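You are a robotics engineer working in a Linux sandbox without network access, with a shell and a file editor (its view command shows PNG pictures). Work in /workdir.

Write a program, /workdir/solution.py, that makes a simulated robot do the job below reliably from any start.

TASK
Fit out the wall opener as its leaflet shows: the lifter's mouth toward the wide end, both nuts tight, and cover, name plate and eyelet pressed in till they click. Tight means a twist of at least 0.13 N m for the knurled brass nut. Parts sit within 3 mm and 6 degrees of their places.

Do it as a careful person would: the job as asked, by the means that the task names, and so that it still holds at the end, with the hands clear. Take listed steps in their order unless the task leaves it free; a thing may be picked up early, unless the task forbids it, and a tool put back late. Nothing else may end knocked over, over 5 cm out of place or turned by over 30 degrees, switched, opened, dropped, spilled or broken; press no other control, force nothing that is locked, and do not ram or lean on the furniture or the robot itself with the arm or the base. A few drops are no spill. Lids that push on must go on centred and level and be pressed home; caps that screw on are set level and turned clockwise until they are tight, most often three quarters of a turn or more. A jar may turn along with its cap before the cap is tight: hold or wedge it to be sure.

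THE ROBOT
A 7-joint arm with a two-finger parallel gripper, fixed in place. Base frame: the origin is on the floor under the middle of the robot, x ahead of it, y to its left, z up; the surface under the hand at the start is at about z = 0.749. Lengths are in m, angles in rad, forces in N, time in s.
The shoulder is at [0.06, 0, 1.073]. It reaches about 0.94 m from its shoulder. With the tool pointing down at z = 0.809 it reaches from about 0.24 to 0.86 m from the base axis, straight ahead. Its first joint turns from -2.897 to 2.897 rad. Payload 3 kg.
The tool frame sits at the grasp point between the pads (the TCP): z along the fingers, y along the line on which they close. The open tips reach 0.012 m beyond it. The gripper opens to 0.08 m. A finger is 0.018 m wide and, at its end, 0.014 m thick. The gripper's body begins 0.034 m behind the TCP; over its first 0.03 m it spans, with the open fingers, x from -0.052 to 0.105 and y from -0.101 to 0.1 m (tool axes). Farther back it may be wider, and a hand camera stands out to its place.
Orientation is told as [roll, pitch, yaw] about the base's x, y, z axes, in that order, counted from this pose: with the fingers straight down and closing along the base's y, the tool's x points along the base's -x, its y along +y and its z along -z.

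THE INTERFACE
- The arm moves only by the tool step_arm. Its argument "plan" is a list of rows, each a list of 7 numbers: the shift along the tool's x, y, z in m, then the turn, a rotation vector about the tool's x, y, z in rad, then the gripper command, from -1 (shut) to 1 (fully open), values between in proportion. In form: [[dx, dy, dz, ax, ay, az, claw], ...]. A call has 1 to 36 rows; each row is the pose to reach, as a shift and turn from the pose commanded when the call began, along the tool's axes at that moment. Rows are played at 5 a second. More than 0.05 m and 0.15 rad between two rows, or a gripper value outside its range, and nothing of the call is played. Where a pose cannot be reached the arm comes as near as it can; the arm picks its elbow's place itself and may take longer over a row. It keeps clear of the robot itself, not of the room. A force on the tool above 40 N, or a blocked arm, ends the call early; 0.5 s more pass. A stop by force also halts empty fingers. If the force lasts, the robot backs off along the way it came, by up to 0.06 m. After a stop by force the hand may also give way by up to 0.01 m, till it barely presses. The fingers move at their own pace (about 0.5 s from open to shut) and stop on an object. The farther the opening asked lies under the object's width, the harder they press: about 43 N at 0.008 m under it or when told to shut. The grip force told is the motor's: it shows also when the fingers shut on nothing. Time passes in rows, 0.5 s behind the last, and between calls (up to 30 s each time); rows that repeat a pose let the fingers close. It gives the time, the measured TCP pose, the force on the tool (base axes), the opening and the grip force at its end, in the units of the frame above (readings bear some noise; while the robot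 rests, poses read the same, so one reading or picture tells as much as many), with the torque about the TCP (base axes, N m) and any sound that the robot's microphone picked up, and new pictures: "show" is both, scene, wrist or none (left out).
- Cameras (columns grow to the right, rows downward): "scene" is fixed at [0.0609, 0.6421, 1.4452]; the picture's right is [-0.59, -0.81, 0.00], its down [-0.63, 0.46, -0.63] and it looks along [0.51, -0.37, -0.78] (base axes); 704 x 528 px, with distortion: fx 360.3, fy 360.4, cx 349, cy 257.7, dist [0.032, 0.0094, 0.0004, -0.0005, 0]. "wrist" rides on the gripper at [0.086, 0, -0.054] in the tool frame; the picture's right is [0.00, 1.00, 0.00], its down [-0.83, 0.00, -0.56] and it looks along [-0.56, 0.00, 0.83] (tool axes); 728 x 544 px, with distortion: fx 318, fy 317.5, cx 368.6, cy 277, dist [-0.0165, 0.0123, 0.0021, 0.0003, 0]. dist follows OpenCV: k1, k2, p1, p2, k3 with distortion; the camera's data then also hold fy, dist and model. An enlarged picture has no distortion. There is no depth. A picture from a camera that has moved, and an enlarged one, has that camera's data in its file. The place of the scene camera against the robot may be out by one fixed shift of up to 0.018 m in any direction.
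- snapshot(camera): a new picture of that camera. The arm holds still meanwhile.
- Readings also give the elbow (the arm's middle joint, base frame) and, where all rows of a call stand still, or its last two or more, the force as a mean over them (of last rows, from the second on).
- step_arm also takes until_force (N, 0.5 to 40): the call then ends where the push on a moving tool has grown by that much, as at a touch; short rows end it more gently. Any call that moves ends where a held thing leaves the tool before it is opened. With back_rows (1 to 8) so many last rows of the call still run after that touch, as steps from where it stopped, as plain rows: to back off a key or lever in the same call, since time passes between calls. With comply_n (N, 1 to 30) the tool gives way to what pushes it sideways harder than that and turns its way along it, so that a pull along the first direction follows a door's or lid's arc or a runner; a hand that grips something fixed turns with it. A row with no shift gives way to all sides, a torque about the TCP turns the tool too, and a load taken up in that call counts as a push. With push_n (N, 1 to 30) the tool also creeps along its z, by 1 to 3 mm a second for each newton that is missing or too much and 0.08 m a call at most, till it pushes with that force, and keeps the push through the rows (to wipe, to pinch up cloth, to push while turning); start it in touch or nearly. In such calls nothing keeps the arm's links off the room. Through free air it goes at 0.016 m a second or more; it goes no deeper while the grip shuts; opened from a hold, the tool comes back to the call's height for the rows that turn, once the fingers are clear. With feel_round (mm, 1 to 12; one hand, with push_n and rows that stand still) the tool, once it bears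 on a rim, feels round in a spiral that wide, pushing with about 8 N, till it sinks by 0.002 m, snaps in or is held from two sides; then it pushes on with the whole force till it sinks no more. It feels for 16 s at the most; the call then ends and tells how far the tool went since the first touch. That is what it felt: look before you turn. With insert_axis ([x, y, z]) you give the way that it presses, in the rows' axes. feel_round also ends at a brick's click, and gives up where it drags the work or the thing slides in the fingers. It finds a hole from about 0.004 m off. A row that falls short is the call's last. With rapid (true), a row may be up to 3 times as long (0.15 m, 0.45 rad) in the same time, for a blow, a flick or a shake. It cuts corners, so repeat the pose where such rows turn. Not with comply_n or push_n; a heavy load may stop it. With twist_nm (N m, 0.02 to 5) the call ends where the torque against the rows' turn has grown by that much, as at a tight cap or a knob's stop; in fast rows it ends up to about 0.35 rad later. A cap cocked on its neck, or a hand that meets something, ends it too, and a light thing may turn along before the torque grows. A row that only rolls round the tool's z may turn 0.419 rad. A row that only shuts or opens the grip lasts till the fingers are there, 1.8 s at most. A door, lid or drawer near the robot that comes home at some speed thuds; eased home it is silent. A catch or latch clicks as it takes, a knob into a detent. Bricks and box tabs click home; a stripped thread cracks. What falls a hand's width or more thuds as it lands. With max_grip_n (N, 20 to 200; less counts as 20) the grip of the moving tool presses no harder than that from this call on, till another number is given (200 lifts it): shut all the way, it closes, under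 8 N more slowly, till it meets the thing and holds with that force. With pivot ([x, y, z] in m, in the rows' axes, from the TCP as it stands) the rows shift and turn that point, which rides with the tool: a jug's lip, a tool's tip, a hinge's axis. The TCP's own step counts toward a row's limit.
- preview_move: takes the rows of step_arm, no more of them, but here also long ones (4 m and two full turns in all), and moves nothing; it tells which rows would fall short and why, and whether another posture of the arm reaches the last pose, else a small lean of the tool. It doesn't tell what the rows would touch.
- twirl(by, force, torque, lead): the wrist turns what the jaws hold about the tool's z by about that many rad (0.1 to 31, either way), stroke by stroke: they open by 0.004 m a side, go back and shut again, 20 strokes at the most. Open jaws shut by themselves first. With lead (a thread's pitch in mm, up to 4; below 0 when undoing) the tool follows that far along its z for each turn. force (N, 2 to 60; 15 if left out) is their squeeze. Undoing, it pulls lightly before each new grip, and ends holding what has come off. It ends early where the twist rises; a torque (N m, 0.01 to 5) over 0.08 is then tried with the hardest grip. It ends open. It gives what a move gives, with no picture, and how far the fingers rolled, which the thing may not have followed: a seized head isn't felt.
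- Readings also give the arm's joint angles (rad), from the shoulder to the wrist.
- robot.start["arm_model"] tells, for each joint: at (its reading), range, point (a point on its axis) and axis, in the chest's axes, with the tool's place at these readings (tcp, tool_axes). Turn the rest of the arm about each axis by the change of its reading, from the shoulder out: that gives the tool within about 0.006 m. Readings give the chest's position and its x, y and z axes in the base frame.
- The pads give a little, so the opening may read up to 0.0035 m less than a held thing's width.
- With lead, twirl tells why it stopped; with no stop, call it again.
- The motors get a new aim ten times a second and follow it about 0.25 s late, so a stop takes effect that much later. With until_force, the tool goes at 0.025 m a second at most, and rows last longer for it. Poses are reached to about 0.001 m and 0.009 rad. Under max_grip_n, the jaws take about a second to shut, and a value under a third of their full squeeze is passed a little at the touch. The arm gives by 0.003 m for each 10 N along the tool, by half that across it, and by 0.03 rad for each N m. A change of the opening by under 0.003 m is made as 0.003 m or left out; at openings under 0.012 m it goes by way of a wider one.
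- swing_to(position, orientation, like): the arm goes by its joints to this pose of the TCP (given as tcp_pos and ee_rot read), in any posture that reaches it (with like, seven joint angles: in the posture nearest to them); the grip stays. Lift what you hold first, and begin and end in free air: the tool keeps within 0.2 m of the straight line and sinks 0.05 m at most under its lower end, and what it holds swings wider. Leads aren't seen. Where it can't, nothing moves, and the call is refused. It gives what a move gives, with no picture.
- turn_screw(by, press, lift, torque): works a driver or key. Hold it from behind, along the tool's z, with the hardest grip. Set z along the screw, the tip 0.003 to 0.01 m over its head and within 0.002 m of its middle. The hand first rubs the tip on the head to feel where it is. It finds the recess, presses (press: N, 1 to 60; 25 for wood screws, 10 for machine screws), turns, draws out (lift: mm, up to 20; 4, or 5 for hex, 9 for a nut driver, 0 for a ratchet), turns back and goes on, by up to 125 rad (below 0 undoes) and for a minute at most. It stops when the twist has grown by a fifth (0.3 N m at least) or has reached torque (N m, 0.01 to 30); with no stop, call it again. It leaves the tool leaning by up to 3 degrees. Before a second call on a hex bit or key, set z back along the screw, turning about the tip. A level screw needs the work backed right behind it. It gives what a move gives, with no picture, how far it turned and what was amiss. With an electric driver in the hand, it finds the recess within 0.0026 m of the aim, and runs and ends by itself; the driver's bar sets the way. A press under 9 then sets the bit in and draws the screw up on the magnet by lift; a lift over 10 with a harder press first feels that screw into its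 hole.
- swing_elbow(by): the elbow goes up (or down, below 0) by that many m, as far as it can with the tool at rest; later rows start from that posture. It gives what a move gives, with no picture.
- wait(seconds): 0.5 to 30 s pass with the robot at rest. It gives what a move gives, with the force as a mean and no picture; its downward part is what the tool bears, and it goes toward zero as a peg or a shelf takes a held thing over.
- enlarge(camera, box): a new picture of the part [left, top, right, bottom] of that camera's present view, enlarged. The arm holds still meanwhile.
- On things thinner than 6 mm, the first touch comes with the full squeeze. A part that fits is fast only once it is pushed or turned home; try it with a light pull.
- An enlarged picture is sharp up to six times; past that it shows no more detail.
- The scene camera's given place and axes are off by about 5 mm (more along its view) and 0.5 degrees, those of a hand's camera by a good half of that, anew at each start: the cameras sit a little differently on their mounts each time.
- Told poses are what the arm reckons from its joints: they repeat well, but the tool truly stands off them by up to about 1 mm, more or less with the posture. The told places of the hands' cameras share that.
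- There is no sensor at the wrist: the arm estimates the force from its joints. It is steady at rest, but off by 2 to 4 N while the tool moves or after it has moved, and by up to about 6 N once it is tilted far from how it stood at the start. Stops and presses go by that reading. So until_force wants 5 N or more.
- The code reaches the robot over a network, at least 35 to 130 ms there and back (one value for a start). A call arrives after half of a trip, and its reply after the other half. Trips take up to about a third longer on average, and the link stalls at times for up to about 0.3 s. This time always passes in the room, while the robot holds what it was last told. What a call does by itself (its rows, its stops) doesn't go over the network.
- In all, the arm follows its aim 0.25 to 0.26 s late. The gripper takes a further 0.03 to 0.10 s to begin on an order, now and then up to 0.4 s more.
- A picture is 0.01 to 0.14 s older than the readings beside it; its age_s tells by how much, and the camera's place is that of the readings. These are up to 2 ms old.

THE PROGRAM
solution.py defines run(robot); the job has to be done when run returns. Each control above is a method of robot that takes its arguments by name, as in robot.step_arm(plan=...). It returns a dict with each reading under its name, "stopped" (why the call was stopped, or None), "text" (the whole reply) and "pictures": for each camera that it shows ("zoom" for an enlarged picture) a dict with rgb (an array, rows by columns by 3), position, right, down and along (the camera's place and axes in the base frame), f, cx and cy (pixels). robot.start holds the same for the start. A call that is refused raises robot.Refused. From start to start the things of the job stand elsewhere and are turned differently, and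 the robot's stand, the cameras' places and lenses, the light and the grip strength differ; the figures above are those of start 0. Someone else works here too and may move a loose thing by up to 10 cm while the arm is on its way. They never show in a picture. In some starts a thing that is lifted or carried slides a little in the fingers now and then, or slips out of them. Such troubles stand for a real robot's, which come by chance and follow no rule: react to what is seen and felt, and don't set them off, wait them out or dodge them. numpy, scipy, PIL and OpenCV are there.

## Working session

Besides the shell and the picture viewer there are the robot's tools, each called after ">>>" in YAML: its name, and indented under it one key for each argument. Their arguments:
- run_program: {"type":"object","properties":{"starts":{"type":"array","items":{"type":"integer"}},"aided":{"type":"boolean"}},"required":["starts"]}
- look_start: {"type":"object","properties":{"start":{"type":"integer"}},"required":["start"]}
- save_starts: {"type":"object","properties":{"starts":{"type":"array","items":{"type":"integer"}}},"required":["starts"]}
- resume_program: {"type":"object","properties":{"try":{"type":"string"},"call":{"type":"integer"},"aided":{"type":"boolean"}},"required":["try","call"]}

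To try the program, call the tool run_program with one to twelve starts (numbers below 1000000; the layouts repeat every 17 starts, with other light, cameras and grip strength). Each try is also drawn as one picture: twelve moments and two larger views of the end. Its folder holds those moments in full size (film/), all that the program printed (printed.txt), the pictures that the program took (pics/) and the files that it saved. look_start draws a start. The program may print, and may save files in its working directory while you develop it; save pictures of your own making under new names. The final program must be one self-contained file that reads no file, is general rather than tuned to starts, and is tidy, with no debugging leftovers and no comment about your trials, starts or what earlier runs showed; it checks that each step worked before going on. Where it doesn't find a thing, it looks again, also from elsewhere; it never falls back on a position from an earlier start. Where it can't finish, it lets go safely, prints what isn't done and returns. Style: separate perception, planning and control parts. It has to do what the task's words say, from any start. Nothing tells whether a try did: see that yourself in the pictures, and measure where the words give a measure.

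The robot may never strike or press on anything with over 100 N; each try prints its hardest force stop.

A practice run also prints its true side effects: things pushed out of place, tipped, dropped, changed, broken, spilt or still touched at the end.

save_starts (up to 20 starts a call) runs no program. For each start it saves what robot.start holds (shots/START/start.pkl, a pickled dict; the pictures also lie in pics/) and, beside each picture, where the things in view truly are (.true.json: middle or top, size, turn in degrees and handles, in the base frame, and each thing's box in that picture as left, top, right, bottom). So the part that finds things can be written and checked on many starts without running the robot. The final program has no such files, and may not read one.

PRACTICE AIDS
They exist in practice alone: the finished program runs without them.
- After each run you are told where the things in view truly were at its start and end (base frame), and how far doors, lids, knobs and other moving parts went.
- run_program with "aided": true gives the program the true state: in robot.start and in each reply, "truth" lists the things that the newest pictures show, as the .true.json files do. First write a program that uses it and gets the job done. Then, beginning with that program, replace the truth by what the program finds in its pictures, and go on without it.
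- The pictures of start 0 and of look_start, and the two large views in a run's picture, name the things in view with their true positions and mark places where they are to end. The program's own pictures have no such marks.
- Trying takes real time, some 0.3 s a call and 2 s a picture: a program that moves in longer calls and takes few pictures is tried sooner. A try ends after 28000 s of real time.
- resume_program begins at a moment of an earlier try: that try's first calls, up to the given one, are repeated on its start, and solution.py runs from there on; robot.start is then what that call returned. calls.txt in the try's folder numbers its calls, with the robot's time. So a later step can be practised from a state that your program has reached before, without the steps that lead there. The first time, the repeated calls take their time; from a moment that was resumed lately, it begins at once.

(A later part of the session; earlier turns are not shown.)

```bash
cd /workdir && cat src/q_job.py; cat tmp/spy.py
```

```text
class Fitter:
    """Carries out the leaflet's steps."""

    STATIONS = [(0.2, -0.11), (0.0, -0.11), (-0.2, -0.11)]
    EYE_HEIGHT, SAFE_HEIGHT, HOVER = 0.38, 0.2, 0.04
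    TOUCH, PRESSES, NUT_SQUEEZE = 7, (18, 32), 35
    PLAIN, FAIR = 0.58, 0.44
    ATTEMPTS = 9

    def __init__(self, robot):
        self.arm = Arm(robot)
        self.eyes = Eyes(robot, self.arm)
        self.bench = Bench()
        self.kind = self.grip = self.held = None
        self.upset = set()

    def planner(self, target=None):
        return Planner(self.arm.kinematics, self.bench.terrain(target))

    # ---- Looking around ----

    def travel(self, goal):
        """Take the empty hand to a pose over the top of everything."""
        arm, safe = self.arm, self.bench.table() + self.SAFE_HEIGHT
        if arm.pose[2, 3] < safe - 5 * MM:
            arm.move(raised(arm.pose, safe - arm.pose[2, 3]), 0.04)
        above = raised(goal, max(0.0, safe - goal[2, 3]))
        if not (arm.swing(above) or arm.move(above)) or not (above[2, 3] == goal[2, 3] or arm.move(goal, 0.04)):
            raise Setback("the arm did not get to its place")

    def look_from(self, point, pitch, winding):
        """Aim the camera at a point, with the hand turned by these degrees; tells whether that can be done."""
        kinematics = self.arm.kinematics
        hand = pose_of(yaw=kinematics.azimuth(pose_of(point)) + winding * DEG, pitch=pitch * DEG)
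        hand[:3, 3] = point - apply(hand @ self.eyes.mount, (0, 0, self.EYE_HEIGHT))
        if kinematics.slack(hand) < 0.03 or kinematics.posture(hand) is None:
            return False
        self.travel(hand)
        if self.arm.opening < FULL_OPENING - MM:
            self.arm.set_opening(FULL_OPENING)
        return True

    def overlook(self, point):
        """Put the camera high over a point; tells whether that can be done."""
        return any(self.look_from(point, *turns) for turns in itertools.product((34, 24, 12, 0), (0, 180, 90, -90)))

    def stations(self, tried=0):
        """Points along the front of the jig to look down on, a little elsewhere at each further try."""
        aside = 0.02 * np.array([np.cos(2.4 * tried), np.sin(2.4 * tried)]) * (tried > 0)
        return [apply(self.bench.plaque, (*(station + aside), -PLAQUE_HEIGHT)) for station in self.STATIONS]

    def find_plaque(self, tried):
        """Find the plaque with the scene camera and, after a miss, also by looking all over the bench."""
        views = [self.eyes.scene()]
        for bearing in np.arange(-70, 71, 35) * DEG if tried else []:
            if self.overlook(np.array([0.6 * np.cos(bearing), 0.6 * np.sin(bearing), self.bench.table()])):
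                views.append(self.eyes.snapshot())
        self.bench.guess_plaque(views[tried % 2:])
        for station in self.stations(tried):
            if self.overlook(station) and self.eyes.calibrate():
                break
        self.survey(tried)

    def survey(self, tried):
        """Measure the plaque, the parts and all that stands near them, by three views from each station."""
        arm, bench, shots = self.arm, self.bench, []
        for station in self.stations(tried):
            if self.overlook(station):
                centre = arm.aim
                shots.append([self.eyes.snapshot(bench.fitted())])
                for bearing in arm.kinematics.azimuth(centre) + np.array([135, -135]) * DEG:
                    arm.move(shifted(centre, 0.035 * np.array([np.cos(bearing), np.sin(bearing), 0])))
                    shots[-1].append(self.eyes.snapshot(bench.fitted()))
        views = sum(shots, [])
        correction = bench.measure_plaque(views, inverse(self.eyes.mount)[:3, 3]) if views else None
        if correction is None:
            raise Setback("the plaque is not in sight")
        self.eyes.mount = self.eyes.mount @ correction
        for view in views:
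            view.pose = view.pose @ correction
        middles = sorted(views[::3], key=lambda view: flat_distance(view.pose, bench.plaque))
        bench.note_standing(shots, [sighting for view in middles for sighting in bench.note_parts(view)])

    def lookouts(self, kind):
        """Points over which to look for a part: where it was last seen, and then all the stations."""
        known = sorted((other for other in self.bench.loose if other.kind is kind), key=lambda other: -other.score)
        return [other.pose[:3, 3] for other in known[:2]] + self.stations()

    def locate(self, seat):
        """Find a loose part for a seat; one that may have been upset is first studied from all sides."""
        searches, points = [self.find_standing, self.find_lying], self.lookouts(seat.kind)
        self.bench.doubtful = []
        for search in searches[::-1] if seat.kind in self.upset else searches:
            found = search(seat, points)
            if found:
                return found
        if self.bench.doubtful and seat.kind in self.upset:
            self.dislodge(max(self.bench.doubtful, key=lambda sighting: sighting.score))
        raise Setback(f"no {seat.kind.name} can be made out")

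    def find_standing(self, seat, points):
        """Look over the points for a part that plainly stands upright."""
        for _ in filter(self.overlook, points):
            for sighting in self.bench.note_parts(self.eyes.snapshot(self.bench.fitted())):
                found = sighting.kind is seat.kind and self.inspect(sighting, 5 * MM, self.PLAIN)
                if found:
                    return found
        return None

    def find_lying(self, seat, points):
        """Look over the points for a part that may lie in any way."""
        studied = []
        for point in filter(self.overlook, points):
            view = self.eyes.snapshot()
            self.bench.note_parts(view)
            for place in self.bench.suspects(view, seat.kind, point):
                if all(np.linalg.norm(place - other) > 10 * MM for other in studied):
                    studied.append(place)
                    found = self.study(seat, place + seat.kind.middle)
                    if found:
                        return found
        return None

    def inspect(self, sighting, span, least):
        """Take a close look for a standing part within the span of where it was seen."""
        view = self.eyes.zoom(sighting.middle, sighting.kind.radius + span + 8 * MM, self.bench.fitted())
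        return self.bench.confirm(view, sighting, span, least)

    def study(self, seat, middle):
        """Look at a point from above and from three sides for a part that may lie in any way."""
        views, radius = [], seat.kind.radius + 25 * MM
        if self.overlook(middle):
            views.append(self.eyes.zoom(middle, radius, self.bench.fitted()))
        for side in (120, 0, -120):
            if any(self.look_from(middle, pitch, side + turn)
                   for pitch, turn in itertools.product((-4, 6, 16), (0, -25, 25, -50, 50, -70, 70))):
                views.append(self.eyes.zoom(middle, radius, self.bench.fitted()))
        return self.bench.identify(views, seat, middle, self.FAIR) if len(views) > 2 else None

    # ---- Taking and carrying ----

    def take(self, seat):
        """Grip the part for a seat; returns its transfer and whether that ends at the seat."""
        bench, kind = self.bench, seat.kind
        sighting = self.locate(seat)
        if sighting.tumbled:
            transfer = self.planner(sighting).righting(kind, bench.plaque, sighting.pose)
            if transfer.place is None:
                self.dislodge(sighting)
                raise Setback(f"the tumbled {kind.name} cannot be reached")
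            log('PLAN right', seat.name, transfer.grip, round(transfer.cost, 1), 'lean', round(np.arcsin(-transfer.pick[2, 0]) / DEG), round(np.arcsin(-transfer.place[2, 0]) / DEG), 'tilt', round(tilt_of(sighting.pose) / DEG), round(tilt_of(transfer.place @ inverse(transfer.pick) @ sighting.pose) / DEG))  #DEV
            self.hover_over(transfer.pick, transfer.grip.opening)
            self.grasp(sighting, transfer.grip, transfer.pick)
            return transfer, False
        for _ in range(3):
            transfer, direct = self.planner(sighting).next_transfer(seat, bench.plaque, sighting.pose)
            if transfer.grip is None:
                self.dislodge(sighting)
                raise Setback(f"the {kind.name} cannot be reached")
            log('PLAN', seat.name, direct, transfer.grip, round(transfer.cost, 1), 'lean', round(np.arcsin(-transfer.pick[2, 0]) / DEG))  #DEV
            self.hover_over(transfer.pick, transfer.grip.opening)
            planned, sighting = sighting, self.inspect(sighting, 12 * MM, self.FAIR)
            if sighting is None:
                raise Setback(f"the {kind.name} is no longer where it was")
            change = sighting.pose @ inverse(planned.pose)
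            if flat_distance(sighting.pose, planned.pose) < 5 * MM and abs(yaw_of(change)) < 5 * DEG:
                self.grasp(sighting, transfer.grip, change @ transfer.pick)
                return transfer, direct
        raise Setback(f"the {kind.name} does not stay in its place")

    def grasp(self, sighting, grip, pick):
        arm, kind = self.arm, sighting.kind
        depth = np.ptp(apply(sighting.pose, kind.corners)[:, 2]) + 3 * MM
        arm.move(raised(pick, depth), 0.01)
        if arm.push(depth, 9) and arm.pose[2, 3] > pick[2, 3] + 2.5 * MM:
            raise Setback(f"the fingers met something beside the {kind.name}")
        arm.relax()
        arm.set_opening(0.0)
        if abs(arm.gap - grip.width + 1.5 * MM) > (7 if sighting.tumbled else 3.5) * MM:
            arm.set_opening(grip.opening)
            raise Setback(f"the fingers did not close on the {kind.name}")
        self.kind, self.grip = kind, replace(grip, width=min(grip.width, arm.gap + 2 * MM))
        self.held = inverse(raised(pick, arm.pose[2, 3] - pick[2, 3])) @ sighting.pose
        self.bench.forget(sighting)

    def dislodge(self, sighting):
        """Drag a part that cannot be gripped as it lies toward free ground, with the fingertips on top of it."""
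        arm, bench, kind = self.arm, self.bench, sighting.kind
        planner = self.planner(sighting)
        top = np.r_[sighting.middle[:2], apply(sighting.pose, kind.corners)[:, 2].max() + 1 * MM]
        shift = planner.way_out(kind, bench.plaque, top)
        log('PRINT dislodge', kind.name, top.round(3), shift.round(3))  #DEV
        self.hover_over(planner.fingertips_at(top), 0.0)
        if arm.push(self.HOVER + top[2] - bench.table(), 6):
            arm.bear_down(path(arm.aim, shifted(arm.aim, shift), 0.0, 2.5 * MM), 5)
        bench.forget(sighting)
        bench.note_left(kind, shifted(sighting.pose, shift))

    def check_hold(self):
        if self.arm.gap < self.grip.width - 6 * MM:
            self.bench.note_left(self.kind, self.arm.pose @ self.held)
            self.held = None
            raise Setback(f"the {self.kind.name} slipped out of the fingers")

    def held_height(self):
        """How high the held part's underside is over the plaque's top."""
        return self.bench.height(self.arm.pose @ self.held)

    def carry(self, goal):
        """Lift the held part as little as will do and take it to the hand pose `goal`."""
        arm = self.arm
        load = apply(self.held, np.vstack([solid.points for solid in self.kind.shape.solids]))
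        route = self.planner().route(arm.aim, goal, arm.turn_to(goal), self.grip.width, load)
        arrived = arm.play(path(arm.aim, route[0], 0.0, 0.015) + route + path(route[-1], goal, 0.0, 0.015) + [goal])
        self.check_hold()
        if not arrived:
            raise Setback(f"the arm was stopped while it carried the {self.kind.name}")

    def let_go(self, opening):
        self.arm.relax()
        self.arm.set_opening(opening)
        self.held = None
        self.arm.rise(self.HOVER)

    def set_down(self, drop):
        """Lower the held part by `drop` at most, till it stands, and leave it there."""
        self.arm.push(drop, 6)
        self.check_hold()
        self.bench.note_left(self.kind, self.arm.pose @ self.held)
        self.let_go(self.grip.opening)

    def park(self, place):
        """Stand the held part on the bench at the hand pose `place`."""
        self.carry(raised(place, 12 * MM))
        self.set_down(14 * MM)

    def free_hand(self):
        """Put down whatever is held, on a free spot if one can be reached, and lift the hand clear."""
        arm, bench = self.arm, self.bench
        with contextlib.suppress(Setback):
            if self.held is not None:
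                place = self.planner().parking(self.kind, bench.plaque, arm.pose, self.held, self.grip.opening)
                if place is not None:
                    self.park(place)
        with contextlib.suppress(Setback):
            if self.held is not None:
                self.set_down(self.held_height() + PLAQUE_HEIGHT + 2 * MM)
            self.let_go(arm.gap + 7 * MM if arm.opening < arm.gap - 2 * MM else arm.opening)

    # ---- Seating ----

    def line_up(self, seat):
        """Bring the held part to hover over its seat, by pictures that show both."""
        arm, bench, kind = self.arm, self.bench, seat.kind
        hover = max(seat.mouth, 0) + Planner.HEADROOM
        for _ in range(5):
            part = arm.pose @ self.held
            view = self.eyes.zoom(apply(part, (0, 0, -6 * MM)), max(55 * MM, kind.radius + 15 * MM), bench.fitted())
            part, support = find_held(view, kind, arm.pose, part)
            if support < 0.45 or not bench.follow_plaque(view, (kind.shape, part)):
                raise Setback(f"the {kind.name} and its seat cannot be made out")
            self.held = inverse(arm.pose) @ part
            goal = seat.pose(bench.plaque, hover)
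            yaws = yaw_of(part) + np.array([0, -8, 8, -20, 20, -40, 40]) * DEG if kind.is_round else [yaw_of(goal)]
            goals = [pose_of(goal[:3, 3], yaw) @ inverse(self.held) for yaw in yaws]
            miss = twist_of(inverse(goals[0]) @ arm.pose)
            near = np.linalg.norm(miss[:3]) < 3.5 * MM and np.abs(miss[3:]).max() < 3 * DEG
            planner = None if near else self.planner()
            goal = next((goal for goal in goals
                         if near or planner.allows(raised(goal, seat.mouth - hover), self.grip.width)), None)
            if goal is None:
                raise Setback(f"the {kind.name} has slid too far in the fingers")
            arm.move(goal, 0.01)
            self.check_hold()
            if near:
                return
        raise Setback(f"the {kind.name} does not stay put in the fingers")

    def enter(self, seat):
        """Lower the held part into its seat, feeling round for the way in where it meets the rim."""
        arm, kind = self.arm, seat.kind
        end = seat.mouth if kind is MAGNET else seat.home - 4 * MM
        inside = seat.mouth + {MAGNET: 2, NUT: 0.5}.get(kind, -2.5) * MM
        for _ in range(3):
            self.line_up(seat)
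            arm.push(self.held_height() - end, self.TOUCH)
            log('depth', round(self.held_height() * 1e3, 1), int(arm.clicked))  #DEV
            at_rim = -3 * MM < self.held_height() - seat.mouth < 2.5 * MM
            felt = at_rim and not arm.clicked and kind is not MAGNET and arm.feel_round(9)
            log('felt', felt, round(self.held_height() * 1e3, 1), int(arm.clicked)) if at_rim else 0  #DEV
            self.check_hold()
            if felt or arm.clicked or self.held_height() < inside:
                return
            arm.rise(max(seat.mouth, 0) + Planner.HEADROOM - self.held_height(), 0.01)
            self.check_hold()
        raise Setback(f"the {seat.name} did not go into its seat")

    def press(self):
        """Press down, harder each time, till a click has been heard."""
        for force in self.PRESSES:
            if not self.arm.clicked:
                self.arm.push(22 * MM, force)
                log('pressed', force, round(self.arm.pose[2, 3] * 1e3, 1), int(self.arm.clicked))  #DEV

    def place(self, seat):
        """Fetch a seat's part, by way of a new grip where that is needed, and put it in."""
        arm = self.arm
        arm.clicked = False
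        for _ in range(5):
            transfer, direct = self.take(seat)
            if direct:
                break
            self.park(transfer.place)
        else:
            raise Setback(f"no grip was found that can seat the {seat.name}")
        hover = max(seat.mouth, 0) + Planner.HEADROOM
        self.carry(raised(transfer.place, hover - self.bench.height(transfer.place @ self.held)))
        self.enter(seat)
        if seat.clicks:
            self.press()
        elif seat.kind is LIFTER:
            arm.push(max(0.0, self.held_height()) + 6 * MM, 12)
        elif seat.kind is NUT:
            axis = arm.aim @ self.held
            axis = pose_of(axis[:3, 3])
            arm.turn_about(axis, self.planner().free_turn(arm.aim, axis))
        self.let_go(STROKE_OPENING if seat.kind is NUT else self.grip.opening)

    # ---- Checking and finishing ----

    def examine(self, seat):
        """The pose of the part in the seat under the hand, or None if the seat is empty."""
        bench, kind = self.bench, seat.kind
        middle = seat.pose(bench.plaque, seat.home + kind.height / 2)[:3, 3]
        view = self.eyes.zoom(middle, max(60 * MM, kind.radius + 25 * MM), bench.fitted())
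        if not bench.follow_plaque(view, (kind.shape, seat.pose(bench.plaque, seat.home))):
            raise Setback("the plaque is not where it was")
        return bench.find_at(view, seat)

    def hover_over(self, hand, opening):
        """Take the empty hand to hover over a planned pose."""
        if hand is None:
            raise Setback("the hand cannot get there")
        self.travel(raised(hand, self.HOVER))
        self.arm.set_opening(opening)

    def poke(self, seat):
        """Press the part in a seat down with the tips of the shut fingers."""
        arm = self.arm
        self.hover_over(self.planner().fingertips_on(seat, self.bench.plaque), 0.0)
        arm.push(self.HOVER + 4 * MM, self.TOUCH)
        if seat.clicks:
            self.press()
        else:
            arm.feel_round(9)
        arm.rise(self.HOVER)
        arm.set_opening(2 * seat.kind.inner_radius + 20 * MM)

    def run_down(self, axis, stroke, height):
        """Turn a nut down from a height over its home; tells whether it was then felt to be tight.

        The fingers squeeze so that they slip on the knurl at two to three times the twist asked for.
        The arm's sense of twist is noisy, so it has to stop several strokes; and as such a
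        stop jerks the nut back a little, plain strokes come last."""
        arm = self.arm

        def turn(height, **options):
            if not arm.regrip(raised(stroke.start, max(height, 0.0)), axis, self.NUT_SQUEEZE) or arm.gap < 15 * MM:
                raise Setback("the fingers lost the nut")
            arm.turn_about(axis, stroke.angle, **options)

        for level in np.arange(height, -NUT_PITCH, -NUT_PITCH * stroke.angle / (2 * np.pi)):
            turn(level)
        twist, stops = float(np.clip(0.007 * arm.squeeze, 0.15, 0.25)), []
        for _ in range(round(4 * np.pi / stroke.angle)):
            turn(0.0, twist_nm=twist)
            stops.append("torque" in arm.stopped)
            log('test', int(stops[-1]))  #DEV
            if sum(stops[-3:]) == 3 or sum(stops) == 5:
                turn(0.0)
                turn(0.0)
                return True
        return False

    def tighten(self, seat):
        """Take hold of the nut on a stud and turn it till it is tight."""
        arm, bench = self.arm, self.bench
        planned = seat.pose(bench.plaque, seat.home)
        stroke = self.planner().best_stroke(planned)
        self.hover_over(stroke and stroke.start, STROKE_OPENING)
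        nut = self.examine(seat)
        if nut is None:
            raise Setback(f"the {seat.name} is not on its stud")
        axis = seat.pose(bench.plaque, seat.home)
        start = axis @ inverse(planned) @ stroke.start
        left = np.clip(bench.height(nut) - seat.home, 0, 7 * MM)
        arm.move(raised(start, left + 16 * MM), 0.01)
        if arm.push(16 * MM, 9):
            raise Setback(f"the fingers met something beside the {seat.name}")
        tight = self.run_down(axis, replace(stroke, start=start), left)
        self.let_go(STROKE_OPENING)
        if not tight:
            raise Setback(f"the {seat.name} did not come tight")

    def take_out(self, seat, part):
        """Lift out a part that lies in its seat upside down, and leave it on the bench to be turned over."""
        planner, kind = self.planner(), seat.kind
        transfer = planner.transfer(kind, planner.holder(kind, part), planner.seater(seat, self.bench.plaque))
        self.hover_over(transfer.pick, transfer.grip and transfer.grip.opening)
        self.grasp(Sighting(kind, part), transfer.grip, transfer.pick)
        self.free_hand()
        self.bench.tops[kind] = -UP

    def fit(self, seat, tried):
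        """One attempt at a step of the leaflet, going on from what earlier attempts have left."""
        arm, bench, part = self.arm, self.bench, None
        if tried % 3 == 2:
            self.survey(tried)
        if tried:
            self.upset.add(seat.kind)
            self.hover_over(self.planner().fingertips_on(seat, bench.plaque), FULL_OPENING)
            part = self.examine(seat)
        if part is None or (tried > 2 and not bench.is_inside(seat, part)):
            self.place(seat)
            part = self.examine(seat)
        if seat.clicks and arm.clicked:
            return
        if part is None:
            raise Setback(f"the {seat.name} is not in its seat")
        if seat.kind is NUT:
            self.tighten(seat)
        elif seat.clicks or not bench.is_home(seat, part):
            self.poke(seat)
        else:
            return
        part = self.examine(seat)
        if seat.clicks and arm.clicked:
            return
        if part is None or not bench.is_home(seat, part):
            raise Setback(f"the {seat.name} is not all the way home")
        if seat.clicks:
            if tried and not seat.kind.shows_top:
                self.take_out(seat, part)
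            raise Setback(f"the {seat.name} did not click")

    def persist(self, step, *arguments):
        """Try a step till it works, freeing the hand after each setback; tells whether it did."""
        for tried in range(self.ATTEMPTS):
            try:
                step(*arguments, tried)
                return True
            except Setback as setback:
                print(f"Setback: {setback}.")
                self.free_hand()
        return False


def run(robot):
    fitter = Fitter(robot)
    if fitter.persist(fitter.find_plaque):
        for seat in LEAFLET:
            if not fitter.persist(fitter.fit, seat):
                break
            fitter.bench.seated.append(seat)
    with contextlib.suppress(Setback):
        fitter.overlook(fitter.bench.plaque[:3, 3])
        fitter.eyes.snapshot()  #DEV
    left = [seat.name for seat in LEAFLET if seat not in fitter.bench.seated]
    print(f"Not done: {', '.join(left)}." if left else "The wall opener is fitted out.")


import pickle, builtins, time as _time
_LOG=open('log.txt','w')
def log(*a): builtins.print(*a,file=_LOG,flush=True)
_DATA=open('stream.pkl','wb')
def _put(x): pickle.dump(x,_DATA); _DATA.flush()
def keep(tag,**k): _put(('kept',tag,k))
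def print(*a): log('PRINT',*a); builtins.print(*a)
_KNOWN={'stopped','text','clock','tcp_pos','ee_rot','contact_force','mean force','ft_torque','finger_gap','grip_force','joint angles','elbow','chest position','chest axes','pictures','truth',"joints allow a turn about the tool's z of"}
class Spy:
    def __init__(s,robot):
        s._r=robot; s.start=robot.start; s.Refused=robot.Refused; s.n=0; s.last={k:v for k,v in robot.start.items() if k!='pictures'}; s.data=[]; s.truth=robot.start.get('truth')
    def __getattr__(s,name):
        f=getattr(s._r,name)
        def call(**k):
            try: o=f(**k)
            except s._r.Refused as e: log('   REFUSED',name,e); raise
            s.n+=1
            if o.get('truth'): s.truth=o['truth']
            if name in('snapshot','enlarge'):
                p=dict(list(o['pictures'].values())[0]); p['rgb']=cv2.imencode('.png',p['rgb'])[1]
                _put(('pic',dict(n=s.n,cam=k['camera'],pic=p,o=s.last,truth=o.get('truth')))); s.data.append(0); log('   #%d'%s.n,name,k.get('camera'),k.get('box',''),'pic',len(s.data)-1)
            elif 'tcp_pos' in o:
                s.last={k:v for k,v in o.items() if k!='pictures'}
                log('   #%d'%s.n,name[:5],len(k.get('plan',[])),{a:b for a,b in k.items() if a not in('plan','position','orientation','like')} or '',o['clock'],o['tcp_pos'],np.round(np.array(o['ee_rot'])/DEG,1),'F',np.round(o.get('mean force',o['contact_force']),1),'Tz',o['ft_torque'][2],o['finger_gap'],o['grip_force'],np.round(o['joint angles'],1) if name!='step_arm' or len(k['plan'])>7 else '',(o['stopped'] or '')[:90],{a:str(b)[:60] for a,b in o.items() if a not in _KNOWN and not a.startswith('stopped')} or '')
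            return o
        return call
_run=run
def run(robot):
    global SPY
    SPY=Spy(robot); t=_time.process_time(); _put(('start',robot.start)); import resource
    try: _run(SPY)
    finally: log('cpu',round(_time.process_time()-t),'MB',resource.getrusage(0).ru_maxrss>>10)
```

```bash
cd /workdir && cp -r src tmp/src_030 && cat src/[a-y]_*.py | grep -v '#DEV' | awk 'length>110 {print length": "$0}' ; cat src/[a-y]_*.py | grep -v '#DEV' | wc; python -m pycodestyle --version; python -m vulture --version; python -m pyflakes --version; cat tmp/ed.py; cat tmp/brief.sh; cat tmp/vandal.py
```

```text
111:     pose, agreement = search_pose(view, kind.shape, poses, shift_grid(np.eye(3)[:2], [span] * 2, grain), grain)
112:     fits = [fit_pose([view], kind.shape, pose @ pose_of(yaw=yaw), spread, np.r_[2 * grain, grain, FINE_REACHES])
119:         pose = shifted(pose, meeting_point(np.array([view.pose[:3, 3] for view in views]), np.array(middles)) - middle)
116:         values, support = fit_edges(views, kind.shape, local, spread, np.r_[3 * MM, 2 * MM, 1.5 * MM, FINE_REACHES])
112:     return Sighting(kind, pose, edges, np.mean([colour_match(view, kind, pose, bench) for view in views]), True)
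112:         twist, support = fit_edges([view], kind.shape, lambda t, v: inverse(v.pose) @ moved(t), spread, reaches)
112:     tilted = [level @ pose_of(pitch=pitch) @ inverse(level) @ expected for pitch in np.arange(-24, 25, 6) * DEG]
119:     guess, _ = search_pose(view, kind.shape, tilted, shift_grid(level[:3, [0, 2]].T, [9 * MM] * 2, 0.7 * MM), 0.7 * MM)
116:             views, PLAQUE, lambda values, view: inverse(view.pose @ correction(values)) @ pose @ twist_pose(values),
112:         """Measure the plaque again from close by, as it has some play in its jig; tells whether it is there."""
121:         return self.accept(sighting.kind, lambda kind: match_part(view, kind, place, span, 0.8 * MM, self.colour), least)
111:         self.loose.append(Sighting(kind, pose_of((*apply(pose, kind.middle)[:2], self.table()), yaw_of(pose))))
114:             known |= np.linalg.norm(points[:, :2] - sighting.pose[:2, 3], axis=1) < sighting.kind.radius + 10 * MM
117:         """The height map. Of the part that is to be taken, it holds no more than the bare shape of a tumbled one."""
112:         return turn + 2 * np.pi * round((wound + self.azimuth(goal) - self.azimuth(start) - turn) / (2 * np.pi))
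112:     count = int(np.ceil(max(1, np.linalg.norm(shift) / step, (abs(turn) + np.linalg.norm(change)) / turn_step)))
111:     steps = [np.linspace(low, high, int(np.ceil(abs(high - low) / spacing)) + 1) for low, high in (xs, ys, zs)]
115:             cv2.circle(self.heights, self.cells(point).tolist(), round(3 * MM / self.GRAIN), point[2] + 3 * MM, -1)
112:         places = self.origin + self.GRAIN * np.dstack(np.meshgrid(np.arange(x0, x1 + 1), np.arange(y0, y1 + 1)))
114:                        sorted(picks(grip, lean), key=lambda hold: hold[0] + 0.1 * abs(winding(hold[1]) - 1))[:12]]
117:         for run in [list(run) for is_free, run in itertools.groupby(range(len(poses)), free.__getitem__) if is_free]:
111:         ranked = sorted(((cost + self.cost(hand, opening) + 0.1 * abs(self.kinematics.winding(hand) - 1), hand)
111:         for lean, fall in sorted(ways, key=lambda way: max(tilt_of(pose_of(pitch=way[0]) @ held) - 20 * DEG, 0)
112:         for grip, yaw in itertools.product(GRIPS[kind], np.arange(0, 360, 8) * DEG if kind.is_round else [0.0]):
115:                 after = min((pose_of(pitch=other) @ inverse(hand) @ pose for other in RIGHTING_LEANS), key=tilt_of)
112:         if not (arm.swing(above) or arm.move(above)) or not (above[2, 3] == goal[2, 3] or arm.move(goal, 0.04)):
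111:         """Aim the camera at a point, with the hand turned by these degrees; tells whether that can be done."""
116:         return any(self.look_from(point, *turns) for turns in itertools.product((34, 24, 12, 0), (0, 180, 90, -90)))
115:         known = sorted((other for other in self.bench.loose if other.kind is kind), key=lambda other: -other.score)
113:         """Drag a part that cannot be gripped as it lies toward free ground, with the fingertips on top of it."""
116:         arrived = arm.play(path(arm.aim, route[0], 0.0, 0.015) + route + path(route[-1], goal, 0.0, 0.015) + [goal])
111:                 place = self.planner().parking(self.kind, bench.plaque, arm.pose, self.held, self.grip.opening)
116:             view = self.eyes.zoom(apply(part, (0, 0, -6 * MM)), max(55 * MM, kind.radius + 15 * MM), bench.fitted())
115:             yaws = yaw_of(part) + np.array([0, -8, 8, -20, 20, -40, 40]) * DEG if kind.is_round else [yaw_of(goal)]
115:             if not arm.regrip(raised(stroke.start, max(height, 0.0)), axis, self.NUT_SQUEEZE) or arm.gap < 15 * MM:
   2067   12174  101482
def sub(f,a,b):
    f='/workdir/src/'+f if not f.startswith(('src','tmp','/')) else f
    s=open(f).read(); assert s.count(a)==1,(f,a,s.count(a)); open(f,'w').write(s.replace(a,b))
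#!/bin/bash
# compact view of a run's log
for r in "$@"; do echo "== $r"; grep -h '^PLAN\|^depth\|^felt\|^pressed\|^seated\|^strokes\|^test\|^PRINT\|^cpu\|REFUSED' /workdir/runs/$r/log.txt | sed -E 's/Grip\(width=([0-9.]+).*yaw=([-0-9.]{1,4})[0-9]*, x=([-0-9.]+), y=([-0-9.]+).*play=([0-9.]+).*\)\)/w\1 yaw\2 x\3 y\4 p\5/' | tr '\n' ';' | sed 's/PLAN/\nPLAN/g; s/  */ /g; s/\[ /[/g'; echo; done

_line_up=Fitter.line_up; _dropped=set()
def _drop_first(self,seat):
    if seat.name in _dropped or seat.kind in (MAGNET,COVER,PLATE) and not SOFT: return _line_up(self,seat)
    _dropped.add(seat.name)
    rng=np.random.default_rng(int(abs(SPY.start['tcp_pos'][0])*1e4)+len(_dropped)); P=self.planner()
    edge=PLAQUE_OUTLINE[PLAQUE_OUTLINE[:,1]<0]*MM
    for _ in range(300):
        x=min(0.11,seat.x+rng.uniform(-0.03,0.03)); y=rng.choice([-0.091,np.interp(x,edge[:,0],edge[:,1])])+rng.uniform(-.005,.005)
        part=pose_of(apply(self.bench.plaque,(x,y,self.held_height())),yaw_of(self.arm.pose@self.held)+rng.uniform(-.3,.3))
        goal=part@inverse(self.held)
        if seat.kind in (EYELET,NUT): goal=raised(goal@pose_of(pitch=rng.choice([0,30,40])*DEG),0.012)
        if P.allows(goal,self.grip.opening) and P.spare(goal,self.grip.opening)>0.006 and P.terrain.spare(apply(goal@self.held,self.kind.corners))>0.004: break
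    self.carry(goal); log('PRINT drop',seat.name,round(x,3),round(y,3))
    self.arm.set_opening(min(0.08,self.grip.opening+0.01)); self.arm.rise(0.03); self.arm.set_opening(0.0); self.check_hold()
SOFT=True
Fitter.line_up=_drop_first
python3.13: No module named pycodestyle
python3.13: No module named vulture
python3.13: No module named pyflakes
```

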